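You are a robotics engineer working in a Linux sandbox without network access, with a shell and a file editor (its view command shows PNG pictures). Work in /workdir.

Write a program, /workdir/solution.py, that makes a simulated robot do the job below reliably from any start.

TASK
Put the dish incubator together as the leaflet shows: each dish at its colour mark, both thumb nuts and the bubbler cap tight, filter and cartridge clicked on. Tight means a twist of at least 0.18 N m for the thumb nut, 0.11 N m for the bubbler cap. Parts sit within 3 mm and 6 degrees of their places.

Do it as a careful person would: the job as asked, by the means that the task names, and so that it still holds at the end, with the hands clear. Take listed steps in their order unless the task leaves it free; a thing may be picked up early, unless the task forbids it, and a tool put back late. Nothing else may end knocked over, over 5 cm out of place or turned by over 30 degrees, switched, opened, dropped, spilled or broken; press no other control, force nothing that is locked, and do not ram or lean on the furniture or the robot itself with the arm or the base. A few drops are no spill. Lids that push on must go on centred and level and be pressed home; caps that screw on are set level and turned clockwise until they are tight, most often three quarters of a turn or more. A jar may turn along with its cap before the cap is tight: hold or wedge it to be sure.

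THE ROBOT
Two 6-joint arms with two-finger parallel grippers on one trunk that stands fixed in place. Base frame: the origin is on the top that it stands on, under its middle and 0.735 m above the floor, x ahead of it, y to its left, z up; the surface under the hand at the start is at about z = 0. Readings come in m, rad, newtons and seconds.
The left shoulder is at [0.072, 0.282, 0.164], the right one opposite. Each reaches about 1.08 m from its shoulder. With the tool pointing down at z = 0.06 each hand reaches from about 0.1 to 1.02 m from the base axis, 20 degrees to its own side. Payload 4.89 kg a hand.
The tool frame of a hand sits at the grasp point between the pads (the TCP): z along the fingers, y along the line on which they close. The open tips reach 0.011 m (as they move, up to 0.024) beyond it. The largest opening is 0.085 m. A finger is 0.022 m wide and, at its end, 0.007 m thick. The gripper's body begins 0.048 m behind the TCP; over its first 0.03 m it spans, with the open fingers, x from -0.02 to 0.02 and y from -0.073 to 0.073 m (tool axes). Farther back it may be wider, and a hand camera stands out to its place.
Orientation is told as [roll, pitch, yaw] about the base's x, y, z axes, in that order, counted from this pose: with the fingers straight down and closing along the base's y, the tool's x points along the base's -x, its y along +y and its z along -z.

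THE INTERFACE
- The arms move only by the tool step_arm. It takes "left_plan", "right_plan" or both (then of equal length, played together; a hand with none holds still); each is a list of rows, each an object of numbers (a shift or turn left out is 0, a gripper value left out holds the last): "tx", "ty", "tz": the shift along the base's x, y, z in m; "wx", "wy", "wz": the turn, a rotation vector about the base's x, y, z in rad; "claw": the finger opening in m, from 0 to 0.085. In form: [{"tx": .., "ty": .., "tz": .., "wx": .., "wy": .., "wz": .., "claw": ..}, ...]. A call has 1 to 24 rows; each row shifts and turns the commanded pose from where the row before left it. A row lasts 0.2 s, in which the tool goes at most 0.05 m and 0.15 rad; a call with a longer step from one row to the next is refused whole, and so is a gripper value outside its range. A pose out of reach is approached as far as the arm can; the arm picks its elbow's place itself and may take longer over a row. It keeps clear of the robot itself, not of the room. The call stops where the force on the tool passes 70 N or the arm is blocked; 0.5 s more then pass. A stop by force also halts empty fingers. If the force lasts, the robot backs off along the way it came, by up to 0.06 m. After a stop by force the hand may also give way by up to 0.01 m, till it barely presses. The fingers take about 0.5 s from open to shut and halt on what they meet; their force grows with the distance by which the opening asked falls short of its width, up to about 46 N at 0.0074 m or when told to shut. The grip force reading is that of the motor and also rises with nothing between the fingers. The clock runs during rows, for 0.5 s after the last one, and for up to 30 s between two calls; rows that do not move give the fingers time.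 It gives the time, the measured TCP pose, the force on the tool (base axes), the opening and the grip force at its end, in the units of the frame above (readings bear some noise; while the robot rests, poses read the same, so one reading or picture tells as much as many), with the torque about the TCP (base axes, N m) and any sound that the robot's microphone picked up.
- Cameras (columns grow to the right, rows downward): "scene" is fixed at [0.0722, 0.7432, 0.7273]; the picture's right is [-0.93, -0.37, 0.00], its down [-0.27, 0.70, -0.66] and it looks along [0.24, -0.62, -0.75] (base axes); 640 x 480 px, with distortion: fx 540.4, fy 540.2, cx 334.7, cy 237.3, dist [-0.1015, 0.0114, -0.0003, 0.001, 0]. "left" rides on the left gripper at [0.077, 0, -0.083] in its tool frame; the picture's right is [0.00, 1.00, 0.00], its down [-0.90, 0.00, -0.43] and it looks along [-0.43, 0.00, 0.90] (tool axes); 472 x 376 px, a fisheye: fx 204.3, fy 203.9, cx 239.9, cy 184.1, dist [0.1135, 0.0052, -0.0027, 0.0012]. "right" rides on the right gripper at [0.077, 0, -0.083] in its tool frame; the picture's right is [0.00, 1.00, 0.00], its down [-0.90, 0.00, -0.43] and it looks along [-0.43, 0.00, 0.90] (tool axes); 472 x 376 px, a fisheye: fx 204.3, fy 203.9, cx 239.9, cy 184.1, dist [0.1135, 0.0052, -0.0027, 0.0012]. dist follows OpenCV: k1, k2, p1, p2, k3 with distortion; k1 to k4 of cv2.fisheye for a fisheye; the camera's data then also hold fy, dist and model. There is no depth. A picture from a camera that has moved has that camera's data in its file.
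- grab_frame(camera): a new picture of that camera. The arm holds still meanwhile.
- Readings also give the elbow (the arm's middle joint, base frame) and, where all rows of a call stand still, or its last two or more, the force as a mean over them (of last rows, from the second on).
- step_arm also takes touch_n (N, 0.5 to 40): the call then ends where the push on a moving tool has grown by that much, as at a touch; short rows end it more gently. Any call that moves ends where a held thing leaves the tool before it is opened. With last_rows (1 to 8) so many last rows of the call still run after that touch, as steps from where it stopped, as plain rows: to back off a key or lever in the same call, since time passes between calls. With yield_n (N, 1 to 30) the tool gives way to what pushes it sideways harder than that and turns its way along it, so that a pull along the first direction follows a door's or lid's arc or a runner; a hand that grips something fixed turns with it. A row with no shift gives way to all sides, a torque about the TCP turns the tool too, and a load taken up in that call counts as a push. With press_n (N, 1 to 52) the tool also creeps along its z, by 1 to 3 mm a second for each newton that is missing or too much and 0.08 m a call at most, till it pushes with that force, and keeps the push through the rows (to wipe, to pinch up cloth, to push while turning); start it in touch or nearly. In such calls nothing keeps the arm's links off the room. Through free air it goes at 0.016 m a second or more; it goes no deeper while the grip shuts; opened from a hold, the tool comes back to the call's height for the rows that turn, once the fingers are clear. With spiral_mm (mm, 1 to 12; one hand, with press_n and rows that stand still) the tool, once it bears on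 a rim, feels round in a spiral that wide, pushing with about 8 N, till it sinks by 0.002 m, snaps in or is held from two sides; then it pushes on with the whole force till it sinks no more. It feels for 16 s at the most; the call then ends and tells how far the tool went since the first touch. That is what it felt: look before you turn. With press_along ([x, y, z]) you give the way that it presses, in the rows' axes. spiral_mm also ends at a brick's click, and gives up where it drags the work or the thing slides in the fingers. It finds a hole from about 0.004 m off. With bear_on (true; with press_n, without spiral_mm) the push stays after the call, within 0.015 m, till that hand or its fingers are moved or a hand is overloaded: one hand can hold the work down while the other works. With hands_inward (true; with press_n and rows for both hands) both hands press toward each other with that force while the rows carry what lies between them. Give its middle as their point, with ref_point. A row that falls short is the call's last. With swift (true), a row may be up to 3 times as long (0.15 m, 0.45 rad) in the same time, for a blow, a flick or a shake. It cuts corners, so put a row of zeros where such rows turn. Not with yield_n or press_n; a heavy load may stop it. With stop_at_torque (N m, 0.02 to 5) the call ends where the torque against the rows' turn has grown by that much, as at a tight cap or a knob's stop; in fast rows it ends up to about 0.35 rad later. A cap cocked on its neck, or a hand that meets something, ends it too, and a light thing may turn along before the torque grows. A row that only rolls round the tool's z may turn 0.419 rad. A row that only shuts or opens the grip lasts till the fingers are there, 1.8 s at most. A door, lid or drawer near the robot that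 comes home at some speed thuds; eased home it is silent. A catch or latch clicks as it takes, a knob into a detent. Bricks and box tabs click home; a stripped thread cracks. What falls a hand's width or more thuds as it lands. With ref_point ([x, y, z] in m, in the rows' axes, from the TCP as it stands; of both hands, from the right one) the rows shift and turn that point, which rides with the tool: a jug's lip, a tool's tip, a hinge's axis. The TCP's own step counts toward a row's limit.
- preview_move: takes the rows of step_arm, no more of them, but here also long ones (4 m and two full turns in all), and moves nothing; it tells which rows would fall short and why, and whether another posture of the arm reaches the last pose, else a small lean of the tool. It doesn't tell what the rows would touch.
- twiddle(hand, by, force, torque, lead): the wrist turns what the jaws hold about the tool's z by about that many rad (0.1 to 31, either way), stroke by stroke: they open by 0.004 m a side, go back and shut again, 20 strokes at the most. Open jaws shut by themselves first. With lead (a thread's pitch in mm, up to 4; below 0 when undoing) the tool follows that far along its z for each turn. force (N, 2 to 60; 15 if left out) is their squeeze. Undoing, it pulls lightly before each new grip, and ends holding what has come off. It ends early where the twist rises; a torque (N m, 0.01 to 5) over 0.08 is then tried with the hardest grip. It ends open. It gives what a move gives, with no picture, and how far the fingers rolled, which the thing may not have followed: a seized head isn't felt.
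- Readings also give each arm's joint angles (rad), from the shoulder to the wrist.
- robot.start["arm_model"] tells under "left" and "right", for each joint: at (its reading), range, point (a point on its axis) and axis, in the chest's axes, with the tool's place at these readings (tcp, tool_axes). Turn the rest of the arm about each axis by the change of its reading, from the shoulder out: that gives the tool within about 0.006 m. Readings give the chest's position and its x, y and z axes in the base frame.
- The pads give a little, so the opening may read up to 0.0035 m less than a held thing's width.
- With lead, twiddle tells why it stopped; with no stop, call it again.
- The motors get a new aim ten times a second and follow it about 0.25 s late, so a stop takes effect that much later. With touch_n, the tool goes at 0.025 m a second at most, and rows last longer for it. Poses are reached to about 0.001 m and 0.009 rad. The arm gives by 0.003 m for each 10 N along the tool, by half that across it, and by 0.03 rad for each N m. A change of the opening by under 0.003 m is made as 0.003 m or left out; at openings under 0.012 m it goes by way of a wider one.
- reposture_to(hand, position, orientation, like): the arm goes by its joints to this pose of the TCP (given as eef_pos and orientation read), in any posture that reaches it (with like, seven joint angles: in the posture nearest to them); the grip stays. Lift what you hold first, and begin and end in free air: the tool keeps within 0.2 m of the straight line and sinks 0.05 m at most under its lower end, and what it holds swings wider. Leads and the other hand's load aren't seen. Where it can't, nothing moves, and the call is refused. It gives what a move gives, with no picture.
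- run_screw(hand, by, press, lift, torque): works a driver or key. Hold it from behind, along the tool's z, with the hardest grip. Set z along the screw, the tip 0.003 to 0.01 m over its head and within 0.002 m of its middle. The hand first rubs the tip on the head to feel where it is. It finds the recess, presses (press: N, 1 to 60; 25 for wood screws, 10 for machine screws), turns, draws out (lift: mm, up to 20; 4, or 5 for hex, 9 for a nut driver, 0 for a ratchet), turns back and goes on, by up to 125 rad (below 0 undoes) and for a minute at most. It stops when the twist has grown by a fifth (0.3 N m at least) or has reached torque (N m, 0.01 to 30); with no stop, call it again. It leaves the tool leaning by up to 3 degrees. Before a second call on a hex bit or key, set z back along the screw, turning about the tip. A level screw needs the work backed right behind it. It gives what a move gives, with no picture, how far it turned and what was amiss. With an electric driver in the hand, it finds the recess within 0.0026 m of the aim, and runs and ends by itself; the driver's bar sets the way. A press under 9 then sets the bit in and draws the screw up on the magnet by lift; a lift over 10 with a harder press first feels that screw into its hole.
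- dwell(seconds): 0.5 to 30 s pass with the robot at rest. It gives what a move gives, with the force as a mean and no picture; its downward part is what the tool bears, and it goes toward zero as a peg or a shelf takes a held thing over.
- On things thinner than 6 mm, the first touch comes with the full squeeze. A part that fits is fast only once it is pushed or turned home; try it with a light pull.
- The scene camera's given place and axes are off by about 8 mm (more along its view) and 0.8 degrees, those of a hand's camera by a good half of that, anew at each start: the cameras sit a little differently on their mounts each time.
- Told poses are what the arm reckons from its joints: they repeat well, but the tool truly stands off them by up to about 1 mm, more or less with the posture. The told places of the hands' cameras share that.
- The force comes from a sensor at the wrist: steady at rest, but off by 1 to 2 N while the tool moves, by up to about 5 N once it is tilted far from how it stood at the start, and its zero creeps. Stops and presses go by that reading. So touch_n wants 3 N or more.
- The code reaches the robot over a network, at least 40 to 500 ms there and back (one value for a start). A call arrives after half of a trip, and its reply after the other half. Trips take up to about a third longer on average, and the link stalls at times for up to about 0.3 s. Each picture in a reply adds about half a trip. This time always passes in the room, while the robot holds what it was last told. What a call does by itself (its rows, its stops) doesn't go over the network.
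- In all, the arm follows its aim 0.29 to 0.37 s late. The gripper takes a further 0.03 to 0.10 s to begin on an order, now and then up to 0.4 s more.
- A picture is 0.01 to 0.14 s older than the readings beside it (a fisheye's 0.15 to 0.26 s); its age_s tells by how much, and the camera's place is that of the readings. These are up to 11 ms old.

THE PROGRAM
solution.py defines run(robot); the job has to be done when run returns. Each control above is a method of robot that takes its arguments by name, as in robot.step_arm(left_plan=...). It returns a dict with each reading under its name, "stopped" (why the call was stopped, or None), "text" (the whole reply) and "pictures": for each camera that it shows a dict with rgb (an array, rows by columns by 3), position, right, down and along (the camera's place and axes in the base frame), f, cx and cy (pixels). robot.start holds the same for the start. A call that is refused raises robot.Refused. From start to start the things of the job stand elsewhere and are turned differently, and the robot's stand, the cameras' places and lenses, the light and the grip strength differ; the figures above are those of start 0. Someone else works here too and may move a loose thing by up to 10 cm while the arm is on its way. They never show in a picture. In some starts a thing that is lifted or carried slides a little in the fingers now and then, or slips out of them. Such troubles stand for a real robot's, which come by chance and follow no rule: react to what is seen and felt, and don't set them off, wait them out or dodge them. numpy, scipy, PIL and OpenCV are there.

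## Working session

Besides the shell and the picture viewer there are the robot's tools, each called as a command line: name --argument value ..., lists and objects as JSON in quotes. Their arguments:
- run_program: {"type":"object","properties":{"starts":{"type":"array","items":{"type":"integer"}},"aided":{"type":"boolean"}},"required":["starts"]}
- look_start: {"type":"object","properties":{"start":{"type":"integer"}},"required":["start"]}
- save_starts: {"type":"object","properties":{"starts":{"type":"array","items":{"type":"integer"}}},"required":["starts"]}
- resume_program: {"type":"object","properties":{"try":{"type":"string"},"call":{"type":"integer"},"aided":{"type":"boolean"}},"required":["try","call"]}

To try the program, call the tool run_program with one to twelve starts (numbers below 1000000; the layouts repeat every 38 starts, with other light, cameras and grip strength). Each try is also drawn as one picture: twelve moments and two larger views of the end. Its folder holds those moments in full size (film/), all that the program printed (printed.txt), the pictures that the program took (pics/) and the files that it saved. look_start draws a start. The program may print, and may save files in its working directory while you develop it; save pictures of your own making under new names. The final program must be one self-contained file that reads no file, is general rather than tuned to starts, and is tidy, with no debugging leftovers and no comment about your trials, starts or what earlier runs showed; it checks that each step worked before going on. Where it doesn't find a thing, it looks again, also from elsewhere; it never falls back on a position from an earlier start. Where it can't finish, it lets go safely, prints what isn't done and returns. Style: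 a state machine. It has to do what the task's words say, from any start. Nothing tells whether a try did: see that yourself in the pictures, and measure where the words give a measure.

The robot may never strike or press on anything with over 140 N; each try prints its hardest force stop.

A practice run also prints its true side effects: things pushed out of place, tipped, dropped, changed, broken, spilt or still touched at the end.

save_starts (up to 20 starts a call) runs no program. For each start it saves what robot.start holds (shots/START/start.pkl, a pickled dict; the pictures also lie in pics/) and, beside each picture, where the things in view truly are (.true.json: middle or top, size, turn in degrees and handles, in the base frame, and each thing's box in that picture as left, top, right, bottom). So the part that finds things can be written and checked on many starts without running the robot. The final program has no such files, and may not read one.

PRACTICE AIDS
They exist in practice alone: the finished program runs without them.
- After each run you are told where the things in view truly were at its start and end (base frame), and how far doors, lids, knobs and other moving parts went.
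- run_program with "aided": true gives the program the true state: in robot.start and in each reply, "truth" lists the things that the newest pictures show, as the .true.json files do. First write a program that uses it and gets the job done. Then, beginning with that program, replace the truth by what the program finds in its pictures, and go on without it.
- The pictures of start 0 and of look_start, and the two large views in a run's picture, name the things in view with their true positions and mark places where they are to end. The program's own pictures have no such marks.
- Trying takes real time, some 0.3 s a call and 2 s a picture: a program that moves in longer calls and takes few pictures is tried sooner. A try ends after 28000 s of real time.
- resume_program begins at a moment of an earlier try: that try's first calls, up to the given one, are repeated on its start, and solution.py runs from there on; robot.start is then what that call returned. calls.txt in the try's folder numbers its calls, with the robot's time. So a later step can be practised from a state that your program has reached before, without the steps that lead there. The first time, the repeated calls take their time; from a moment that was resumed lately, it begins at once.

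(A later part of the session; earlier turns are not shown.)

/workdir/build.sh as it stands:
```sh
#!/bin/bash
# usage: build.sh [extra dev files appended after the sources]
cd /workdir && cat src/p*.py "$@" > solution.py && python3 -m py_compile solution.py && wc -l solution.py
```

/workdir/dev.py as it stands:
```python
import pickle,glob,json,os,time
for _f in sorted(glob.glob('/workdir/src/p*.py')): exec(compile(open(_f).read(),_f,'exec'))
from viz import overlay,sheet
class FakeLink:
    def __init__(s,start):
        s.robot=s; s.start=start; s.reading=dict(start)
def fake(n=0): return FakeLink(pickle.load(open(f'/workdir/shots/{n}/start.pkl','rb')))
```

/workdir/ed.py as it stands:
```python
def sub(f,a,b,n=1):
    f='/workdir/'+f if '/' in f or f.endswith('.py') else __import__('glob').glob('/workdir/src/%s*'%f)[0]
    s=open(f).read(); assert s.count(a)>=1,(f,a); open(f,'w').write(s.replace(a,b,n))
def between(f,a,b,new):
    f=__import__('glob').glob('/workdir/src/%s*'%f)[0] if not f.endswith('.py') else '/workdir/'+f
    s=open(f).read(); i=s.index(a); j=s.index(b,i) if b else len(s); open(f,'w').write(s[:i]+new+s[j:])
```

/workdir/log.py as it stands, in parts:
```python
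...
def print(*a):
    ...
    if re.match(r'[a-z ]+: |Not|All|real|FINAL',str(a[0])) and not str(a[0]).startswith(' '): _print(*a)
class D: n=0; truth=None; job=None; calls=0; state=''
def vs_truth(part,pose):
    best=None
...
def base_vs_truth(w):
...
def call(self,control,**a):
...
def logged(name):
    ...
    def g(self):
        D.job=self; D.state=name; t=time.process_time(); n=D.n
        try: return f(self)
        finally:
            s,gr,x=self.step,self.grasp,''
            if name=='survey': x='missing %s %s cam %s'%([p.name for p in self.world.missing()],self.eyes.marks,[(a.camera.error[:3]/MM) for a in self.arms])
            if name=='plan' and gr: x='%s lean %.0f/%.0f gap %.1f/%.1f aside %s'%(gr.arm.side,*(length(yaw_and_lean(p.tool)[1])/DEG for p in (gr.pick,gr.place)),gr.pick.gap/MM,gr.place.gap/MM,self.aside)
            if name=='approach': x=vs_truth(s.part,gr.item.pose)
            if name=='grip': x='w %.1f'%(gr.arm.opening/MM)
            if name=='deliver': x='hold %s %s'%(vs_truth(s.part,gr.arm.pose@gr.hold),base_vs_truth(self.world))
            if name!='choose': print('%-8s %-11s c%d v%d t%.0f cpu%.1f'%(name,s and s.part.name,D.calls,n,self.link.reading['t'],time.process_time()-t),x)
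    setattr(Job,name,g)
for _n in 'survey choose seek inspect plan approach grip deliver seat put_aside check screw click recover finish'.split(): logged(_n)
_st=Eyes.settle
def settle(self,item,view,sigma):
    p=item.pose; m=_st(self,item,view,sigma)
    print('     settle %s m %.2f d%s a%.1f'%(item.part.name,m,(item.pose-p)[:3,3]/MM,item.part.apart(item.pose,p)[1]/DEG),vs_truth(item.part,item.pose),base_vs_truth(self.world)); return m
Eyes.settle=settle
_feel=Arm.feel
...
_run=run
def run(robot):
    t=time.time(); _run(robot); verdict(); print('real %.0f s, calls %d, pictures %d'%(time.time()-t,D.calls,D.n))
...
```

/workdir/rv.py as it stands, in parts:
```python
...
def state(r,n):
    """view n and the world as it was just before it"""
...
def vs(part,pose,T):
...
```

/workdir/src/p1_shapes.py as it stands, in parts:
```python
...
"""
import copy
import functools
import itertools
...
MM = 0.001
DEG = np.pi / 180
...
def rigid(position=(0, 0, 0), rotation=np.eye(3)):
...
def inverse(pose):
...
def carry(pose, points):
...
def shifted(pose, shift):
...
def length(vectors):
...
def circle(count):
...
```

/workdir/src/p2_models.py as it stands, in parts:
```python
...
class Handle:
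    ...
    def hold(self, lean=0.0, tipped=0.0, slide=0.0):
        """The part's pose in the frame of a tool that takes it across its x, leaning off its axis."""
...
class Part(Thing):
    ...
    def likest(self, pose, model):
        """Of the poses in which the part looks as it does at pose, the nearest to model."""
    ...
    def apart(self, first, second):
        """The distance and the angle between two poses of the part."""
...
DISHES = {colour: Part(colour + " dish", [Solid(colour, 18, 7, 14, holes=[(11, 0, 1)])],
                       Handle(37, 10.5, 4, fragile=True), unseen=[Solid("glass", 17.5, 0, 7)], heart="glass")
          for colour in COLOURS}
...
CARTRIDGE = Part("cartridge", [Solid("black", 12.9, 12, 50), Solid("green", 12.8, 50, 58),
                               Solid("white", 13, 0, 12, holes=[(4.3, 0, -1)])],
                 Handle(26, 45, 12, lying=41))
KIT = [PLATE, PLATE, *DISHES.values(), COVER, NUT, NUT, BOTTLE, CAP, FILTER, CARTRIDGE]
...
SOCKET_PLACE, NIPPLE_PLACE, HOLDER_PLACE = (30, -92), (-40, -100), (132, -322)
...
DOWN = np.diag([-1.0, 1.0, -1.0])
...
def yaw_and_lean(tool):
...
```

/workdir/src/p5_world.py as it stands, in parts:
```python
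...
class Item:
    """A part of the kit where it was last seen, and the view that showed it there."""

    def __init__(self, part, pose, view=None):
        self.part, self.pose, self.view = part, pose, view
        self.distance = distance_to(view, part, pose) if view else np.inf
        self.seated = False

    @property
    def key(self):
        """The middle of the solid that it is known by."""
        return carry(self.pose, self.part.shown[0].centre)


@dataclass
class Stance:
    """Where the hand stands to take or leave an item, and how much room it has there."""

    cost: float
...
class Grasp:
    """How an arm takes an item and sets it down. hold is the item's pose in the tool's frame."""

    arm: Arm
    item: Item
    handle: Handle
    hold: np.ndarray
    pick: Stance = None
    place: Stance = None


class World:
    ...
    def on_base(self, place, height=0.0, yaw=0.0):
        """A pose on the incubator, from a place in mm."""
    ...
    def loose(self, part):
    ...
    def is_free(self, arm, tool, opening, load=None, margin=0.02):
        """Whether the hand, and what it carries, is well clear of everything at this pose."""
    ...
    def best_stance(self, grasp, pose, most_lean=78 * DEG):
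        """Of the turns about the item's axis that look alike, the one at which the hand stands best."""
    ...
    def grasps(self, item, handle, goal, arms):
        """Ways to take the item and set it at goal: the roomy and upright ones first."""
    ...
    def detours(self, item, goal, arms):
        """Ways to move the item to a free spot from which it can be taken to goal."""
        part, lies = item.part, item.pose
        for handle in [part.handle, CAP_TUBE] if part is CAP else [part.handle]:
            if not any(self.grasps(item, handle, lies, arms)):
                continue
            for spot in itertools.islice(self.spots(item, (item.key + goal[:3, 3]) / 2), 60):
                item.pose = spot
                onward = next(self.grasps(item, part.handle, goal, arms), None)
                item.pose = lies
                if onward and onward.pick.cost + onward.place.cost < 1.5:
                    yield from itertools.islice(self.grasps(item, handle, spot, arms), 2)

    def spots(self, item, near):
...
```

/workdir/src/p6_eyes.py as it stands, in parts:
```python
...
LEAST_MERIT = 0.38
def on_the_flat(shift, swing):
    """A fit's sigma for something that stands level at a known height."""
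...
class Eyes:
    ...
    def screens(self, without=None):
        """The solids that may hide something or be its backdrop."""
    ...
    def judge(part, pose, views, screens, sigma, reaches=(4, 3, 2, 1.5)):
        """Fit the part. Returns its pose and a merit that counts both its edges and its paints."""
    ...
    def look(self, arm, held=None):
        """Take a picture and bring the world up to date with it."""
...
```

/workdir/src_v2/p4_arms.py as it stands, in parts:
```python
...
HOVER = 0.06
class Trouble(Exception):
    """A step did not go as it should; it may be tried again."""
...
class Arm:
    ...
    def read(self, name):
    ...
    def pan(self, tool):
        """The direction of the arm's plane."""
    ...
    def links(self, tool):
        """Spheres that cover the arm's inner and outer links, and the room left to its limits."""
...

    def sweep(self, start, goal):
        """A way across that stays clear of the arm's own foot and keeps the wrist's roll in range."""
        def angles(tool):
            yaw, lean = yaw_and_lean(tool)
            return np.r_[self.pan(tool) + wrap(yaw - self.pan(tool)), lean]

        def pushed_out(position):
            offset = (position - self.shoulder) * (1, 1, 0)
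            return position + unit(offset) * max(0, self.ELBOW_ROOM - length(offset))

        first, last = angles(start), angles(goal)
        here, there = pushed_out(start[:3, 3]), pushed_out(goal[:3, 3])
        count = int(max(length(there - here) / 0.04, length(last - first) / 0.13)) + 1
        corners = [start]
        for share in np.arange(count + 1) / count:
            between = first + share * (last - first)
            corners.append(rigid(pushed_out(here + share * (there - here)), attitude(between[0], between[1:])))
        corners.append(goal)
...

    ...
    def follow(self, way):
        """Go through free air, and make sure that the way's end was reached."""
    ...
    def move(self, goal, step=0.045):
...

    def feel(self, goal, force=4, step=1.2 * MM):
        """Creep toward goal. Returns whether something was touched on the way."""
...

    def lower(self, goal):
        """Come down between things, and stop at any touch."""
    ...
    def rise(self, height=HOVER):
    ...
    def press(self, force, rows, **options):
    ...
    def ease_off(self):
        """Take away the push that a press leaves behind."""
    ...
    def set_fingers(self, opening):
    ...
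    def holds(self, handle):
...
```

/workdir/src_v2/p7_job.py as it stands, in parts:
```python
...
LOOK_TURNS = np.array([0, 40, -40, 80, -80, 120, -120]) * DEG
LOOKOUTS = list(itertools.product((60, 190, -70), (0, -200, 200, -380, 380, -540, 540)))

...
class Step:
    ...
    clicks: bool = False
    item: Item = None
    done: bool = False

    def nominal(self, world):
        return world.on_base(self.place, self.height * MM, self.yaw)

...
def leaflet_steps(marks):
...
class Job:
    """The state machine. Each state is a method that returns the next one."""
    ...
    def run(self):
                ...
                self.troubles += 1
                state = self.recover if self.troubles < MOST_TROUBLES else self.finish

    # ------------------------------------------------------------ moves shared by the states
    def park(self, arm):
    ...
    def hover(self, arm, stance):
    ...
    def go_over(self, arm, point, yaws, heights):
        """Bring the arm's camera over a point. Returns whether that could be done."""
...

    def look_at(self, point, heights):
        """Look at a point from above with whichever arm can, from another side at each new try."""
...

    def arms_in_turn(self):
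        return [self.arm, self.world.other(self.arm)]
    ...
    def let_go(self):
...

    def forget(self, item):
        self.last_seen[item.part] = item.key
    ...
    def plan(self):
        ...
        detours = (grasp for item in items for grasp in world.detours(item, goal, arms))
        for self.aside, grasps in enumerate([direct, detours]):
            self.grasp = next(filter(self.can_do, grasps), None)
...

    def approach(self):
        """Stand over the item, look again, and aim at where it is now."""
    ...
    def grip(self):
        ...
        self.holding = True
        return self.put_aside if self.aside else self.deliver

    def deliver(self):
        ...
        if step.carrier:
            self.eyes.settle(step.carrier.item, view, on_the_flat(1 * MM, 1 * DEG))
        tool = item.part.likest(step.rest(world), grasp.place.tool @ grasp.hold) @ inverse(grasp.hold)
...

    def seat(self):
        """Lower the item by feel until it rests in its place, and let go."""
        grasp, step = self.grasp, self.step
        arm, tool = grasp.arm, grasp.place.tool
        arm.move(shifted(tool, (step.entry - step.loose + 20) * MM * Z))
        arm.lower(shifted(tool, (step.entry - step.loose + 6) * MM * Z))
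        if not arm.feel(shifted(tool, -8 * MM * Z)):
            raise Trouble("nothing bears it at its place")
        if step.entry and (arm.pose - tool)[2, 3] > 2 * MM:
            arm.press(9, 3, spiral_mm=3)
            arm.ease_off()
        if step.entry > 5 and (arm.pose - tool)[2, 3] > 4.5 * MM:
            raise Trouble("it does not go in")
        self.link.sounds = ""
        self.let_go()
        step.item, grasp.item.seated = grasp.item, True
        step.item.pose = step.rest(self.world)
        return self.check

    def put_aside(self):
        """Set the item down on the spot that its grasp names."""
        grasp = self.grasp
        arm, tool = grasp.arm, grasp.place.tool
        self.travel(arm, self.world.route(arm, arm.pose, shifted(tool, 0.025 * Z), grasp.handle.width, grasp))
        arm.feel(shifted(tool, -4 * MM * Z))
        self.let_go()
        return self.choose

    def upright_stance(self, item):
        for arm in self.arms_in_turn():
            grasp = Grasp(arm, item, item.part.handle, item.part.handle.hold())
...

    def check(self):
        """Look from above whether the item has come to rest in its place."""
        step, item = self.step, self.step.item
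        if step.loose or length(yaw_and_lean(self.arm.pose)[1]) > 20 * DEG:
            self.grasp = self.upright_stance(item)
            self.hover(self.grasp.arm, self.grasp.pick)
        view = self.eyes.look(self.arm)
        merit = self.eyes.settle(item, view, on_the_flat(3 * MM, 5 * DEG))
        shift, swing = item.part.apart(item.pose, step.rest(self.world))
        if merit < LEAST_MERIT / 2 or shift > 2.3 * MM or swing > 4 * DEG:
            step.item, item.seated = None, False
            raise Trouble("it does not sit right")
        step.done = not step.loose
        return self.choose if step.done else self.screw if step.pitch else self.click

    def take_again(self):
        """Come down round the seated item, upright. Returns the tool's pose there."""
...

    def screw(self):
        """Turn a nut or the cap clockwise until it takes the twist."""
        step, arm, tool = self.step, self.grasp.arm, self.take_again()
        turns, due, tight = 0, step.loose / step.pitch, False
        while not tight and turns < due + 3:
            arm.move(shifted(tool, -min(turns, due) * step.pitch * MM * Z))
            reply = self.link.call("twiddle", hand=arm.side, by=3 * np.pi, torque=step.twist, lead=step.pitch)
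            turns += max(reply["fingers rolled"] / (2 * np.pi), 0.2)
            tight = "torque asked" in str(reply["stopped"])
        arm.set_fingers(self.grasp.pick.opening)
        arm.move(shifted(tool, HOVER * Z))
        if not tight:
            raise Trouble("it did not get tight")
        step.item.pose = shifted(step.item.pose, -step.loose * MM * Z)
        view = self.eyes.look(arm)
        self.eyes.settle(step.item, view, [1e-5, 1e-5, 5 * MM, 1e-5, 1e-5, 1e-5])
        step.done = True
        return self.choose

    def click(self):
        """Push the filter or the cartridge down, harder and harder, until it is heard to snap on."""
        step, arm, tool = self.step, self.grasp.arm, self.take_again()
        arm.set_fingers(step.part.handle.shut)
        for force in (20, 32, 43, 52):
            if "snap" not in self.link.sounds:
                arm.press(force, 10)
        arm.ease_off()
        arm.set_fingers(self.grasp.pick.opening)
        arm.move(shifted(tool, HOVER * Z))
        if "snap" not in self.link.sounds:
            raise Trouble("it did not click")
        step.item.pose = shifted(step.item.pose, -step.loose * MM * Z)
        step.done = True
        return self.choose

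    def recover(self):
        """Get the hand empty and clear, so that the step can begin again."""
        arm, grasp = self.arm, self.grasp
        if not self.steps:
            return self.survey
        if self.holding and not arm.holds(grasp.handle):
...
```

```bash
cd /workdir && cat > e1.py <<'EOF'
from ed import *
sub('p4','''    def sweep(self, start, goal):''','''    def sweep(self, start, goal, elbow_room=ELBOW_ROOM):''')
sub('p4','max(0, self.ELBOW_ROOM - length(offset))','max(0, elbow_room - length(offset))')
sub('p4','''    def feel(self, goal''','''    def shift_to(self, position):
        self.move(rigid(position, self.pose[:3, :3]))

    def feel(self, goal''')
sub('p5','''    pick: Stance = None
    place: Stance = None
''','''    pick: Stance = None
    place: Stance = None
    aside: bool = False
''')
sub('p5','''                    yield from itertools.islice(self.grasps(item, handle, spot, arms), 2)
''','''                    for grasp in itertools.islice(self.grasps(item, handle, spot, arms), 2):
                        grasp.aside = True
                        yield grasp
''')
sub('p7','''    item: Item = None
    done: bool = False
''','''    item: Item = None
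    turns: float = 0
    done: bool = False
''')
between('p7','        for self.aside, grasps in','    def approach','''        self.grasp = next(filter(self.can_do, itertools.chain(direct, detours)), None)
        if self.grasp is None:
            self.forget(items[0])
            raise Trouble("neither hand can take it")
        return self.approach

''')
sub('p7','self.put_aside if self.aside else','self.put_aside if grasp.aside else')
between('p7','    def look_at(self','    def arms_in_turn','''    def look_at(self, point, heights, side=0):
        """Look at a point from above with whichever arm can, from another side at each new try."""
        for arm in sorted(self.arms, key=lambda arm: (arm is not self.arm) * 0.15 + length(arm.shoulder - point)):
            yaws = arm.pan(rigid(point, DOWN)) + np.roll(LOOK_TURNS, -self.troubles - side)
            if self.go_over(arm, point, yaws, heights):
                return self.eyes.look(arm)
        return None

''')
between('p7','    def seat(self','    def put_aside','''    def seat(self):
        """Lower the item by feel until it rests in its place, and let go."""
        grasp, step = self.grasp, self.step
        arm, tool, lead_in = grasp.arm, grasp.place.tool, (step.entry - step.loose) * MM
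        arm.move(shifted(tool, (lead_in + 20 * MM) * Z))
        arm.lower(shifted(tool, (lead_in + 6 * MM) * Z))
        for offset in TAPS if step.part in DISHES.values() else TAPS[:1]:
            if offset.any():
                arm.rise(4 * MM)
                arm.move(shifted(tool, offset + (lead_in + 4 * MM) * Z))
            if not arm.feel(shifted(tool, offset - 8 * MM * Z)):
                raise Trouble("nothing bears it at its place")
            if (arm.pose - tool)[2, 3] < 1.8 * MM:
                break
        else:
            if step.guided:
                arm.press(9, 3, spiral_mm=3)
                arm.ease_off()
        if not arm.holds(grasp.handle):
            raise Trouble("it slipped out of the fingers")
        if step.entry and abs(arm.pose - tool)[2, 3] > (4.5 if step.guided else 3) * MM:
            raise Trouble("it does not go in")
        self.link.sounds = ""
        self.let_go()
        step.item, step.turns, grasp.item.seated = grasp.item, 0, True
        rest = step.rest(self.world)
        step.item.pose = shifted(rest, (step.item.pose - rest)[:3, 3] * (0.5, 0.5, 0))
        return self.check

''')
between('p7','    def check(self','    def take_again','''    def check(self):
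        """Look from above whether the item has come to rest in its place."""
        step, item = self.step, self.step.item
        if step.loose or length(yaw_and_lean(self.arm.pose)[1]) > 20 * DEG:
            self.stand_over(item)
        views = (self.look_at(item.key, (0.2, 0.24), side) if side else self.eyes.look(self.arm) for side in (0, 3, 4))
        seen = any(view and self.eyes.settle(item, view, on_the_flat(3 * MM, 5 * DEG)) for view in views)
        shift, swing = item.part.apart(item.pose, shifted(step.rest(self.world), -step.sunk() * Z))
        if not seen or shift > (4.5 if step.guided else 2.3) * MM or swing > (8 if step.guided else 4) * DEG:
            step.item, item.seated = None, False
            raise Trouble("it does not sit right")
        step.done = not step.loose
        return self.choose if step.done else self.screw if step.pitch else self.click

''')
between('p7','    def upright_stance(self','    def check','')
between('p7','    def take_again(self','def run(robot)','''    def screw(self):
        """Turn a nut or the cap clockwise until it takes the twist."""
        step, tool = self.step, self.take_again()
        arm, due, tight = self.arm, step.loose / step.pitch, False
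        while not tight and step.turns < due + 3:
            arm.shift_to((step.item.pose @ inverse(self.grasp.hold))[:3, 3])
            reply = self.link.call("twiddle", hand=arm.side, by=3 * np.pi, torque=step.twist, lead=step.pitch)
            before, tight = step.sunk(), "torque asked" in str(reply["stopped"])
            step.turns += max(reply["fingers rolled"] / (2 * np.pi), 0.2)
            step.item.pose = shifted(step.item.pose, (before - step.sunk()) * Z)
        self.leave(tool)
        if not tight:
            step.turns = 0
            raise Trouble("it did not get tight")
        step.done = True
        return self.choose

    def click(self):
        """Push the filter or the cartridge down, harder and harder, until it is heard to snap on."""
        step, tool = self.step, self.take_again()
        self.arm.set_fingers(step.part.handle.shut)
        for force in (20, 32, 43, 52):
            if "snap" not in self.link.sounds:
                self.arm.press(force, 10)
        self.leave(tool)
        if "snap" not in self.link.sounds:
            raise Trouble("it did not click")
        step.item.pose = shifted(step.item.pose, -step.loose * MM * Z)
        step.done = True
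        return self.choose

    def recover(self):
        """Get the hand empty and clear, so that the step can begin again."""
        arm, grasp = self.arm, self.grasp
        if not self.steps:
            return self.survey
        if self.holding and not arm.holds(grasp.handle):
            self.holding = False
            grasp.item.pose = arm.pose @ grasp.hold
            self.forget(grasp.item)
        if self.holding:
            grasp.place = grasp.pick
            return self.put_aside
        if arm.opening < self.step.part.handle.width + 4 * MM:
            arm.set_fingers(self.step.part.handle.width + 10 * MM)
        if not self.world.is_free(arm, arm.pose, arm.opening):
            arm.rise()
        if arm.links(arm.pose)[2] < 0:
            self.park(arm)
        return self.choose

    def give_up(self):
        """Set down what the hand still holds, right where it is."""
        with contextlib.suppress(Trouble):
            if self.holding:
                self.arm.feel(shifted(self.arm.pose, -self.arm.pose[2, 3] * Z), step=3 * MM)
                self.let_go()
        return self.finish

    def finish(self):
        """Take the hands clear and tell what is left undone."""
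        for arm in self.arms_in_turn():
            with contextlib.suppress(Trouble):
                self.park(arm)
        undone = [step.part.name for step in self.steps if not step.done] if self.steps else ["everything"]
        print("Not done: " + ", ".join(undone) if undone else "All done.")


''')
sub('p7','else self.finish\n','else self.give_up\n')
sub('p7','''    def forget(self''','''    def stand_over(self, item):
        """Bring a hand, upright, over a seated item."""
        for arm in self.arms_in_turn():
            self.grasp = Grasp(arm, item, item.part.handle, item.part.handle.hold())
            self.grasp.pick = self.world.best_stance(self.grasp, item.pose)
            if self.grasp.pick:
                return self.hover(arm, self.grasp.pick)
        raise Trouble("neither hand can stand over it")

    def take_again(self):
        """Come down round the step's seated item. Returns the tool's pose there."""
        if not np.allclose(self.arm.pose, shifted(self.grasp.pick.tool, HOVER * Z), atol=0.015):
            self.stand_over(self.step.item)
        grasp = self.grasp
        tool = grasp.item.part.likest(grasp.item.pose, grasp.pick.tool @ grasp.hold) @ inverse(grasp.hold)
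        self.arm.move(shifted(tool, 0.75 * HOVER * Z))
        self.arm.lower(tool)
        return tool

    def leave(self, tool):
        """Open the fingers, and go back to where the hand stood over this pose."""
        arm = self.arm
        arm.ease_off()
        arm.set_fingers(self.grasp.pick.opening)
        arm.rise()
        arm.follow(arm.sweep(arm.pose, shifted(tool, HOVER * Z), elbow_room=0))

    def forget(self''')
sub('p7','''    def nominal(self''','''    @property
    def guided(self):
        """Whether the part goes on a stud, a nipple or into a socket, which sets its place."""
        return self.entry > 5

    def sunk(self):
        """How far the part has been screwed down."""
        return min(self.turns * self.pitch, self.loose) * MM

    def nominal(self''')
sub('p7','''LOOKOUTS =''','''TAPS = np.vstack([np.zeros(3), 1.8 * MM * circle(6), 3.6 * MM * circle(9)])
LOOKOUTS =''')
sub('p7','''            self.eyes.settle(step.carrier.item, view, on_the_flat(1 * MM, 1 * DEG))''','''            self.eyes.settle(step.carrier.item, view, on_the_flat(1 * MM, 1 * DEG), LEAST_MERIT)''')
between('p6','    def settle(self',None,'''    def settle(self, item, view, sigma, least_merit=LEAST_MERIT / 2):
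        """Fit a seated item anew, where the view shows it. Returns whether it does."""
        pose, merit = self.judge(item.part, item.pose, [view], self.screens(item), sigma)
        if merit > least_merit:
            item.pose = pose
        return merit > least_merit
''')
sub('p1','import copy\n','import contextlib\nimport copy\n')
# dev logger
sub('log.py','self.aside)','gr.aside)')
between('log.py','def settle(self','Eyes.settle=','''def settle(self,item,view,sigma,*a):
    p=item.pose; q,m=self.judge(item.part,p,[view],self.screens(item),sigma); r=_st(self,item,view,sigma,*a)
    print('     settle %s m %.2f d%s a%.1f'%(item.part.name,m,(q-p)[:3,3]/MM,item.part.apart(q,p)[1]/DEG),vs_truth(item.part,q),base_vs_truth(self.world)); return r
''')
sub('log.py',"        try: return f(self)\n","""        if name=='choose' and D.calls!=D.saved: D.saved=D.calls; save_state(self)
        try: return f(self)
""")
sub('log.py',"state=''\n","""state=''; saved=0
MOST_TROUBLES=5
def save_state(j):
    w=j.world; its=w.items
    pickle.dump(dict(calls=D.calls,n=D.n,base=w.base,bench=w.bench,shift=w.leaflet_shift,marks=j.eyes.marks,arm=j.arm.side,
        cams=[(a.camera.error,a.camera.white) for a in j.arms],model=j.link.robot.start['arm_model'],
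        items=[(i.part.name,i.pose,i.seated) for i in its],steps=[(its.index(s.item) if s.item else None,s.done,s.turns) for s in j.steps]),open('s%03d.pkl'%D.calls,'wb'))
""")
sub('log.py',"click recover finish","click recover give_up finish")
EOF
python3 e1.py; cat > mkresume.py <<'EOF'
"""mkresume.py RUN CALL -> resume.py (dev): makes survey load the state saved at that call"""
import sys,glob,base64
d=glob.glob('/workdir/runs/%s*'%sys.argv[1])[0]; b=base64.b64encode(open(d+'/s%03d.pkl'%int(sys.argv[2]),'rb').read())
open('/workdir/resume.py','w').write('''
import base64
_S=pickle.loads(base64.b64decode(%r))
def _survey(j):
    w=j.world; S=_S; D.job=j; D.calls=S['calls']; D.n=S['n']; w.base,w.bench,w.leaflet_shift,j.eyes.marks=S['base'],S['bench'],S['shift'],S['marks']
    for a,(e,wh) in zip(j.arms,S['cams']):
        a.camera.error,a.camera.white=e,wh
        if a.side==S['arm']: j.arm=a
    for name,pose,seated in S['items']:
        it=Item({p.name:p for p in KIT}[name],pose); it.seated=seated; w.items.append(it)
    j.steps=leaflet_steps(S['marks'])
    for s,(i,done,turns) in zip(j.steps,S['steps']): s.item=None if i is None else w.items[i]; s.done=done; s.turns=turns
    return j.choose
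Job.survey=_survey
_run2=run
def run(robot):
    if 'arm_model' not in robot.start: robot.start['arm_model']=_S['model']
    _run2(robot)
'''%b)
EOF
./build.sh log.py; python3 -c "import solution"
```

```text
1931 solution.py
```

run_program --starts '[0,3]' --aided true

```text
start 0: the program ran to its end; ended at 1172 s after 317 calls; force stops 0; side effects: none; picture: runs/024_start0/film.png
truly, at the start (base frame, m): dish plate middle [0.219, 0.294, 0.015], turned 157.0 degrees; dish plate middle [0.256, 0.41, 0.015], turned 101.0 degrees; blue culture dish middle [0.263, -0.174, 0.015], turned -86.0 degrees; red culture dish middle [0.323, -0.105, 0.015], turned -86.0 degrees; green culture dish middle [0.327, -0.169, 0.015], turned -86.0 degrees; yellow culture dish middle [0.258, -0.109, 0.015], turned -86.0 degrees; chamber cover middle [0.4, 0.342, 0.037], turned -86.0 degrees; humidifier bottle middle [0.405, 0.18, 0.042], turned 88.0 degrees; thumb nut middle [0.268, -0.241, 0.015], turned -86.0 degrees; thumb nut middle [0.313, -0.256, 0.015], turned 166.0 degrees; bubbler cap middle [0.454, -0.237, 0.025], turned 28.0 degrees; gas filter middle [0.382, -0.18, 0.024], turned -95.0 degrees; carbon cartridge middle [0.514, -0.15, 0.021], turned 64.0 degrees; incubator leaflet middle [0.618, 0.108, 0.133], turned -86.0 degrees; incubator kit board middle [0.349, 0.088, 0.023], turned -86.0 degrees
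truly, at the end (base frame, m): dish plate middle [0.276, 0.091, 0.055], turned 94.0 degrees; dish plate middle [0.269, 0.177, 0.055], turned 94.0 degrees; blue culture dish middle [0.296, 0.179, 0.064], turned -58.0 degrees; red culture dish middle [0.302, 0.094, 0.064], turned -87.0 degrees; green culture dish middle [0.244, 0.175, 0.064], turned -77.0 degrees; yellow culture dish middle [0.249, 0.089, 0.064], turned 163.0 degrees; chamber cover middle [0.273, 0.133, 0.077], turned -86.0 degrees; humidifier bottle middle [0.314, -0.004, 0.082], turned 94.0 degrees; thumb nut middle [0.229, 0.131, 0.093], turned -79.0 degrees; thumb nut middle [0.317, 0.137, 0.093], turned 175.0 degrees; bubbler cap middle [0.314, -0.004, 0.099], turned -40.0 degrees; gas filter middle [0.314, -0.004, 0.137], turned -96.0 degrees; carbon cartridge middle [0.511, -0.148, 0.021], turned 150.0 degrees
bubbler cap: it does not go in
cartridge: neither hand can take it
cartridge: neither hand can take it
cartridge: neither hand can take it
cartridge: neither hand can take it
cartridge: neither hand can take it
Not done: cartridge
real 2704 s, calls 317, pictures 56

start 3: the program ran to its end; ended at 1056 s after 349 calls; force stops 0; side effects: none; picture: runs/024_start3/film.png
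truly, at the start (base frame, m): dish plate middle [0.204, 0.154, 0.015], turned -75.0 degrees; dish plate middle [0.181, 0.285, 0.015], turned -94.0 degrees; blue culture dish middle [0.259, -0.317, 0.015], turned 69.0 degrees; red culture dish middle [0.373, -0.216, 0.015], turned 127.0 degrees; green culture dish middle [0.335, -0.288, 0.015], turned -78.0 degrees; yellow culture dish middle [0.287, -0.237, 0.015], turned 122.0 degrees; chamber cover middle [0.336, 0.229, 0.037], turned -78.0 degrees; humidifier bottle middle [0.362, 0.061, 0.042], turned -132.0 degrees; thumb nut middle [0.276, -0.402, 0.015], turned -72.0 degrees; thumb nut middle [0.372, -0.371, 0.015], turned 159.0 degrees; bubbler cap middle [0.503, -0.338, 0.025], turned 113.0 degrees; gas filter middle [0.414, -0.305, 0.024], turned 93.0 degrees; carbon cartridge middle [0.477, -0.229, 0.021], turned -79.0 degrees; incubator leaflet middle [0.584, 0.027, 0.133], turned -78.0 degrees; incubator kit board middle [0.32, -0.03, 0.023], turned -78.0 degrees; incubator base middle [0.25, -0.046, 0.055], turned -78.0 degrees
truly, at the end (base frame, m): dish plate middle [0.229, 0.047, 0.055], turned -77.0 degrees; dish plate middle [0.248, -0.037, 0.055], turned 103.0 degrees; blue culture dish middle [0.255, 0.052, 0.064], turned 104.0 degrees; red culture dish middle [0.273, -0.03, 0.064], turned 103.0 degrees; green culture dish middle [0.203, 0.041, 0.064], turned -155.0 degrees; yellow culture dish middle [0.222, -0.043, 0.064], turned 164.0 degrees; chamber cover middle [0.239, 0.006, 0.077], turned -77.0 degrees; humidifier bottle middle [0.299, -0.127, 0.082], turned -168.0 degrees; thumb nut middle [0.196, -0.004, 0.093], turned -24.0 degrees; thumb nut middle [0.282, 0.015, 0.093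], turned 171.0 degrees; bubbler cap middle [0.299, -0.127, 0.099], turned 129.0 degrees; gas filter middle [0.299, -0.127, 0.137], turned 153.0 degrees; carbon cartridge middle [0.232, -0.15, 0.077], turned 131.0 degrees
cartridge: it does not go in
All done.
real 2424 s, calls 349, pictures 56
```

```bash
cd /workdir; cat > lg.sh <<'EOF'
#!/bin/bash
# lg.sh RUN FROMPATTERN [N]
sed -n "/$2/,\$p" /workdir/runs/$1*/log.txt | sed -E 's/ +/ /g; s/ cpu0\.[0-9]//; s/ yaw 0//; s/the (left|right) tool went since the first touch/went/; s/fingers rolled/rolled/' | head -${3:-200} | cut -c1-${4:-200}
EOF
chmod +x lg.sh; ./lg.sh 024_start0 'plan *thumb' ; echo; ./lg.sh 024_start3 'plan *bottle'
```

```text
plan thumb nut c141 v33 t253 right lean 0/0 gap 6.1/10.0 aside False
approach thumb nut c144 v33 t260 err[-0.5 0.2 -0. ] tilt 0/0
grip thumb nut c147 v34 t267 w 26.0
deliver thumb nut c149 v34 t271 hold err[ 0.3 0.4 -0.9] tilt 0/1 base[ 0.2 -0.6]
 feel True [ 0.2 0.4 -0.7] F [ 0.8 -0.5 0.5]
seat thumb nut c154 v35 t281 
 settle thumb nut m 0.83 d[-0.5 -0.4 -0. ] a0.0 err[-0.1 -0.5 0. ] tilt 0/0 base[ 0.2 -0.4]
check thumb nut c156 v35 t283 
 . twiddle ['rolled: 9.425'] z 119.3
 . twiddle ['rolled: 9.425'] z 116.5
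 . twiddle ['rolled: 9.425'] z 115.7
 . twiddle ['rolled: 9.425'] z 114.1
 . twiddle ['rolled: 0.314', 'stopped: the twist at the wrist rose to the torque asked for'] z 114.1
screw thumb nut c171 v36 t477 
plan thumb nut c172 v36 t477 right lean 0/0 gap 6.1/10.0 aside False
approach thumb nut c174 v36 t481 err[-0.6 -0. -0. ] tilt 0/0
grip thumb nut c177 v37 t488 w 26.0
deliver thumb nut c179 v37 t492 hold err[ 0.4 0.5 -1. ] tilt 0/1 base[ 0.4 -0.6]
 feel True [ 0.3 0.1 -0.5] F [0.8 0.2 1.2]
seat thumb nut c184 v38 t502 
 settle thumb nut m 0.39 d[ 0.4 -0.8 0. ] a0.0 err[ 0.8 -1. 0. ] tilt 0/0 base[0.1 0.1]
check thumb nut c186 v38 t504 
 . twiddle ['rolled: 9.425'] z 119.4
 . twiddle ['rolled: 9.425'] z 116.9
 . twiddle ['rolled: 9.425'] z 114.8
 . twiddle ['rolled: 9.425'] z 114.9
 . twiddle ['rolled: 0.0', 'stopped: the twist at the wrist rose to the torque asked for'] z 114.3
screw thumb nut c201 v39 t694 
plan bottle c202 v39 t694 right lean 0/0 gap 9.9/9.9 aside False
approach bottle c205 v39 t699 err[-0.2 -0.4 -0. ] tilt 0/0
grip bottle c208 v40 t706 w 34.1
deliver bottle c210 v40 t710 hold err[-0.4 0. -1.2] tilt 0/1 base[-0.4 0.2]
 feel True [ 0.4 -0.7 -0.5] F [ 0.2 -0.1 1.6]
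seat bottle c215 v41 t721 
 settle bottle m 0.54 d[-0.6 0.4 -0. ] a1.0 err[-1. -0.5 0. ] tilt 0/0 yaw 1 base[-0.2 -0. ]
check bottle c216 v41 t721 
inspect bubbler cap c220 v42 t727 
plan bubbler cap c221 v43 t727 right lean 30/60 gap 5.0/10.0 aside False
approach bubbler cap c224 v43 t733 err[-0.4 -0.5 -0. ] tilt 90/90
grip bubbler cap c227 v44 t740 w 34.3
 settle bottle m 0.59 d[ 1.1 -1.1 -0. ] a0.1 err[-0.5 -1.5 0. ] tilt 0/0 yaw 1 base[-0.4 0.2]
deliver bubbler cap c229 v44 t745 hold err[-0.3 0.8 0. ] tilt 0/0 base[-0.4 0.2]
 feel True [0.6 0.1 4.4] F [-0.2 0.9 -0.1]
 . step_arm ['went: [0.0013, -0.0002, -0.0001]'] z 140.8
 feel False [ 1.8 -0.8 14.2] F [-0.4 1.6 -1.6]
seat bubbler cap c236 v45 t781 
bubbler cap: it does not go in
recover bubbler cap c236 v45 t781 
put_aside bubbler cap c240 v45 t795 
inspect bubbler cap c244 v45 t799 
plan bubbler cap c245 v46 t799 right lean 30/60 gap 4.1/10.0 aside False
approach bubbler cap c248 v46 t804 err[-0.5 -0.6 1. ] tilt 90/88
grip bubbler cap c251 v47 t811 w 34.1
 settle bottle m 0.55 d[ 0.4 -0.7 -0. ] a0.1 err[-0. -0.9 0. ] tilt 0/0 yaw 1 base[-0.3 0.5]
deliver bubbler cap c253 v47 t816 hold err[-0.5 -1.3 -0.3] tilt 0/3 base[-0.3 0.5]
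 feel True [ 0. -0.2 0.5] F [-0.7 1.8 -0.4]
seat bubbler cap c259 v48 t832 
 settle bubbler cap m 0.68 d[-0.8 2.4 -0. ] a0.0 err[-0.4 -0.6 0.5] tilt 0/0 base[-0.2 0.4]
check bubbler cap c261 v48 t836 
 . twiddle ['rolled: 9.425'] z 133.1
 . twiddle ['rolled: 9.425'] z 130.2
 . twiddle ['rolled: 0.105', 'stopped: the twist at the wrist rose to the torque asked for'] z 128.4
screw bubbler cap c272 v49 t947 
plan gas filter c273 v49 t947 right lean 0/0 gap 10.2/10.2 aside False
approach gas filter c276 v49 t951 err[ 0. -0.8 -0. ] tilt 0/0
grip gas filter c279 v50 t958 w 29.9
 settle bubbler cap m 0.63 d[-0.7 -0.8 -0. ] a0.0 err[-0. -0.4 0.5] tilt 0/0 base[-0.2 0.4]
deliver gas filter c281 v50 t961 hold err[-0. -0.6 -0.9] tilt 0/0 base[-0.2 0.4]
 feel True [0.5 0.4 7.1] F [0.5 0.2 1.2]
 . step_arm ['went: [0.0002, -0.0001, -0.0078]', 'stopped in row 3 (right hand): it sank and bears again, or is held from two sides'] z 155.1
seat gas filter c287 v51 t974 
 settle gas filter m 0.84 d[ 0.5 0.5 -0. ] a0.0 err[-0.1 -0.9 0. ] tilt 0/0 base[-0.3 0.2]
check gas filter c289 v51 t976 
 . step_arm ['heard: snap'] z 154.8
click gas filter c298 v52 t994 
plan cartridge c298 v52 t994 cpu46.6 
cartridge: neither hand can take it
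recover cartridge c298 v52 t994 
seek cartridge c302 v52 t1028 
plan cartridge c302 v53 t1028 cpu45.0 
cartridge: neither hand can take it
recover cartridge c302 v53 t1028 
seek cartridge c305 v53 t1062 
plan cartridge c305 v54 t1062 cpu45.6 
cartridge: neither hand can take it
recover cartridge c305 v54 t1062 
seek cartridge c308 v54 t1098 cpu1.1 
plan cartridge c308 v55 t1098 cpu44.9 
cartridge: neither hand can take it
recover cartridge c308 v55 t1098 
seek cartridge c313 v55 t1136 
plan cartridge c313 v56 t1136 cpu44.4 
cartridge: neither hand can take it
give_up cartridge c313 v56 t1136 
Not done: cartridge
finish cartridge c314 v56 t1171 
real 2704 s, calls 317, pictures 56

plan bottle c209 v39 t663 left lean 0/0 gap 9.9/9.9 aside False
approach bottle c212 v39 t667 err[-0.4 -0.6 -0. ] tilt 0/0 yaw -0
grip bottle c215 v40 t674 w 34.0
deliver bottle c217 v40 t677 hold err[-0.6 0.5 1.2] tilt 0/0 base[ 0.3 -1.4]
 feel True [-0.1 0.7 1.2] F [0.3 0.6 0.6]
seat bottle c222 v41 t687 
 settle bottle m 0.64 d[-0. 0. -0.] a0.5 err[-0.7 -0.1 -0. ] tilt 0/0 base[ 0.2 -1.6]
check bottle c223 v41 t687 
plan bubbler cap c225 v42 t693 right lean 0/0 gap 4.5/4.5 aside True
approach bubbler cap c229 v42 t702 err[ 1. -0.4 1. ] tilt 90/88
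grip bubbler cap c232 v43 t708 w 5.6
put_aside bubbler cap c236 v43 t721 
inspect bubbler cap c240 v43 t725 
plan bubbler cap c241 v44 t725 right lean 45/45 gap 4.7/10.0 aside False
approach bubbler cap c244 v44 t730 err[-0.3 -0.8 -0. ] tilt 90/90
grip bubbler cap c247 v45 t736 w 34.0
 settle bottle m 0.74 d[-0.8 -0.7 -0. ] a1.4 err[-2.4 -0. -0. ] tilt 0/0 yaw -1 base[ 0.1 -0.4]
deliver bubbler cap c249 v45 t740 hold err[-0.1 -0.4 -1.1] tilt 0/1 base[ 0.1 -0.4]
 feel True [0. 0.5 3.5] F [-2. 2. 5.2]
 . step_arm ['went: [0.0001, 0.0012, -0.0039]', 'stopped in row 3 (right hand): it sank and bears again, or is held from two sides'] z 130.8
seat bubbler cap c256 v46 t766 
 settle bubbler cap m 0.73 d[-1.2 0.2 -0. ] a0.0 err[-0.1 -1.3 0.5] tilt 0/0 base[ 0.7 -1.2]
check bubbler cap c258 v46 t769 
 . twiddle ['rolled: 9.425'] z 132.2
 . twiddle ['rolled: 9.425'] z 130.4
 . twiddle ['rolled: 0.175', 'stopped: the twist at the wrist rose to the torque asked for'] z 128.7
screw bubbler cap c269 v47 t874 
plan gas filter c270 v47 t874 right lean 0/0 gap 10.2/10.2 aside False
approach gas filter c273 v47 t880 err[-1.1 -0.2 -0. ] tilt 0/0
grip gas filter c276 v48 t886 w 30.1
 settle bubbler cap m 0.73 d[ 1.2 -0.3 0. ] a0.0 err[-0. -0.8 0.5] tilt 0/0 base[ 0.6 -1.4]
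deliver gas filter c278 v48 t890 hold err[-0.5 -0.3 -0. ] tilt 0/0 base[ 0.6 -1.4]
 feel True [0.1 0.5 7.6] F [ 0.2 -0.1 1.1]
 . step_arm ['went: [0.0018, 0.0003, 0.0003]'] z 155.8
seat gas filter c285 v49 t917 
 settle gas filter m 0.77 d[-0.7 -0.2 -0. ] a0.0 err[-0.8 -0.6 -0. ] tilt 0/0 base[ 0.5 -1.5]
check gas filter c287 v49 t919 
 . step_arm ['heard: snap'] z 155.0
click gas filter c295 v50 t932 
plan cartridge c296 v50 t932 right lean 45/45 gap 4.1/10.1 aside False
approach cartridge c299 v50 t938 err[ 0.1 -0.5 -0.2] tilt 90/90
grip cartridge c302 v51 t945 w 25.6
deliver cartridge c304 v51 t950 hold err[-0.7 1.5 1.4] tilt 0/1 base[ 0.5 -1.5]
 feel True [-0.3 0.2 10.1] F [-1.7 -0.5 1.9]
 . step_arm ['went: [-0.0023, -0.0006, -0.0035]', 'stopped in row 3 (right hand): it sank and bears again, or is held from two sides'] z 109.7
seat cartridge c308 v52 t967 
cartridge: it does not go in
recover cartridge c308 v52 t967 
put_aside cartridge c312 v52 t980 
inspect cartridge c316 v52 t985 
plan cartridge c317 v53 t985 right lean 45/45 gap 4.1/10.1 aside False
approach cartridge c320 v53 t991 err[-0.6 -0.4 -0.2] tilt 90/90
grip cartridge c323 v54 t997 w 25.6
deliver cartridge c325 v54 t1002 hold err[-0.3 0.5 0.2] tilt 0/0 base[ 0.5 -1.5]
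 feel True [0.3 0.4 7.6] F [-0.9 -0.7 1.7]
 . step_arm ['went: [0.0004, -0.0014, -0.0027]'] z 108.9
 feel True [ 0.9 -0.5 4.1] F [-4.1 0.2 2.5]
seat cartridge c332 v55 t1029 
 settle cartridge m 0.42 d[ 0.6 -0.6 0. ] a0.0 err[ 0.6 -1.3 -4. ] tilt 0/3 base[ 0.8 -2.2]
check cartridge c334 v55 t1033 
 . step_arm ['heard: snap'] z 101.4
click cartridge c344 v56 t1050 
All done.
finish None c346 v56 t1055 
real 2424 s, calls 349, pictures 56
```

```bash
cd /workdir && python3 rv.py 024_start0 52 53 54; cat > t19.py <<'EOF'
from rv import *
v,w,e=state('024_start0',53)
it=w.loose(CARTRIDGE)[0]; np.set_printoptions(precision=3); print(it.pose, vs(CARTRIDGE,it.pose,v.truth)); print(carry(inverse(w.bench),it.key))
goal=w.on_base(NIPPLE_PLACE,.001)
t=time.time(); print(len(list(w.grasps(it,CARTRIDGE.handle,goal,w.arms))),time.time()-t)
for g in list(w.grasps(it,CARTRIDGE.handle,it.pose,w.arms))[:14]: print(g.arm.side,yaw_and_lean(g.pick.tool),g.pick.gap)
EOF
python3 t19.py
```

```text
Traceback (most recent call last):
  File "/workdir/t19.py", line 3, in <module>
    it=w.loose(CARTRIDGE)[0]; np.set_printoptions(precision=3); print(it.pose, vs(CARTRIDGE,it.pose,v.truth)); print(carry(inverse(w.bench),it.key))
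       ~~~~~~~~~~~~~~~~~~^^^
IndexError: list index out of range
```

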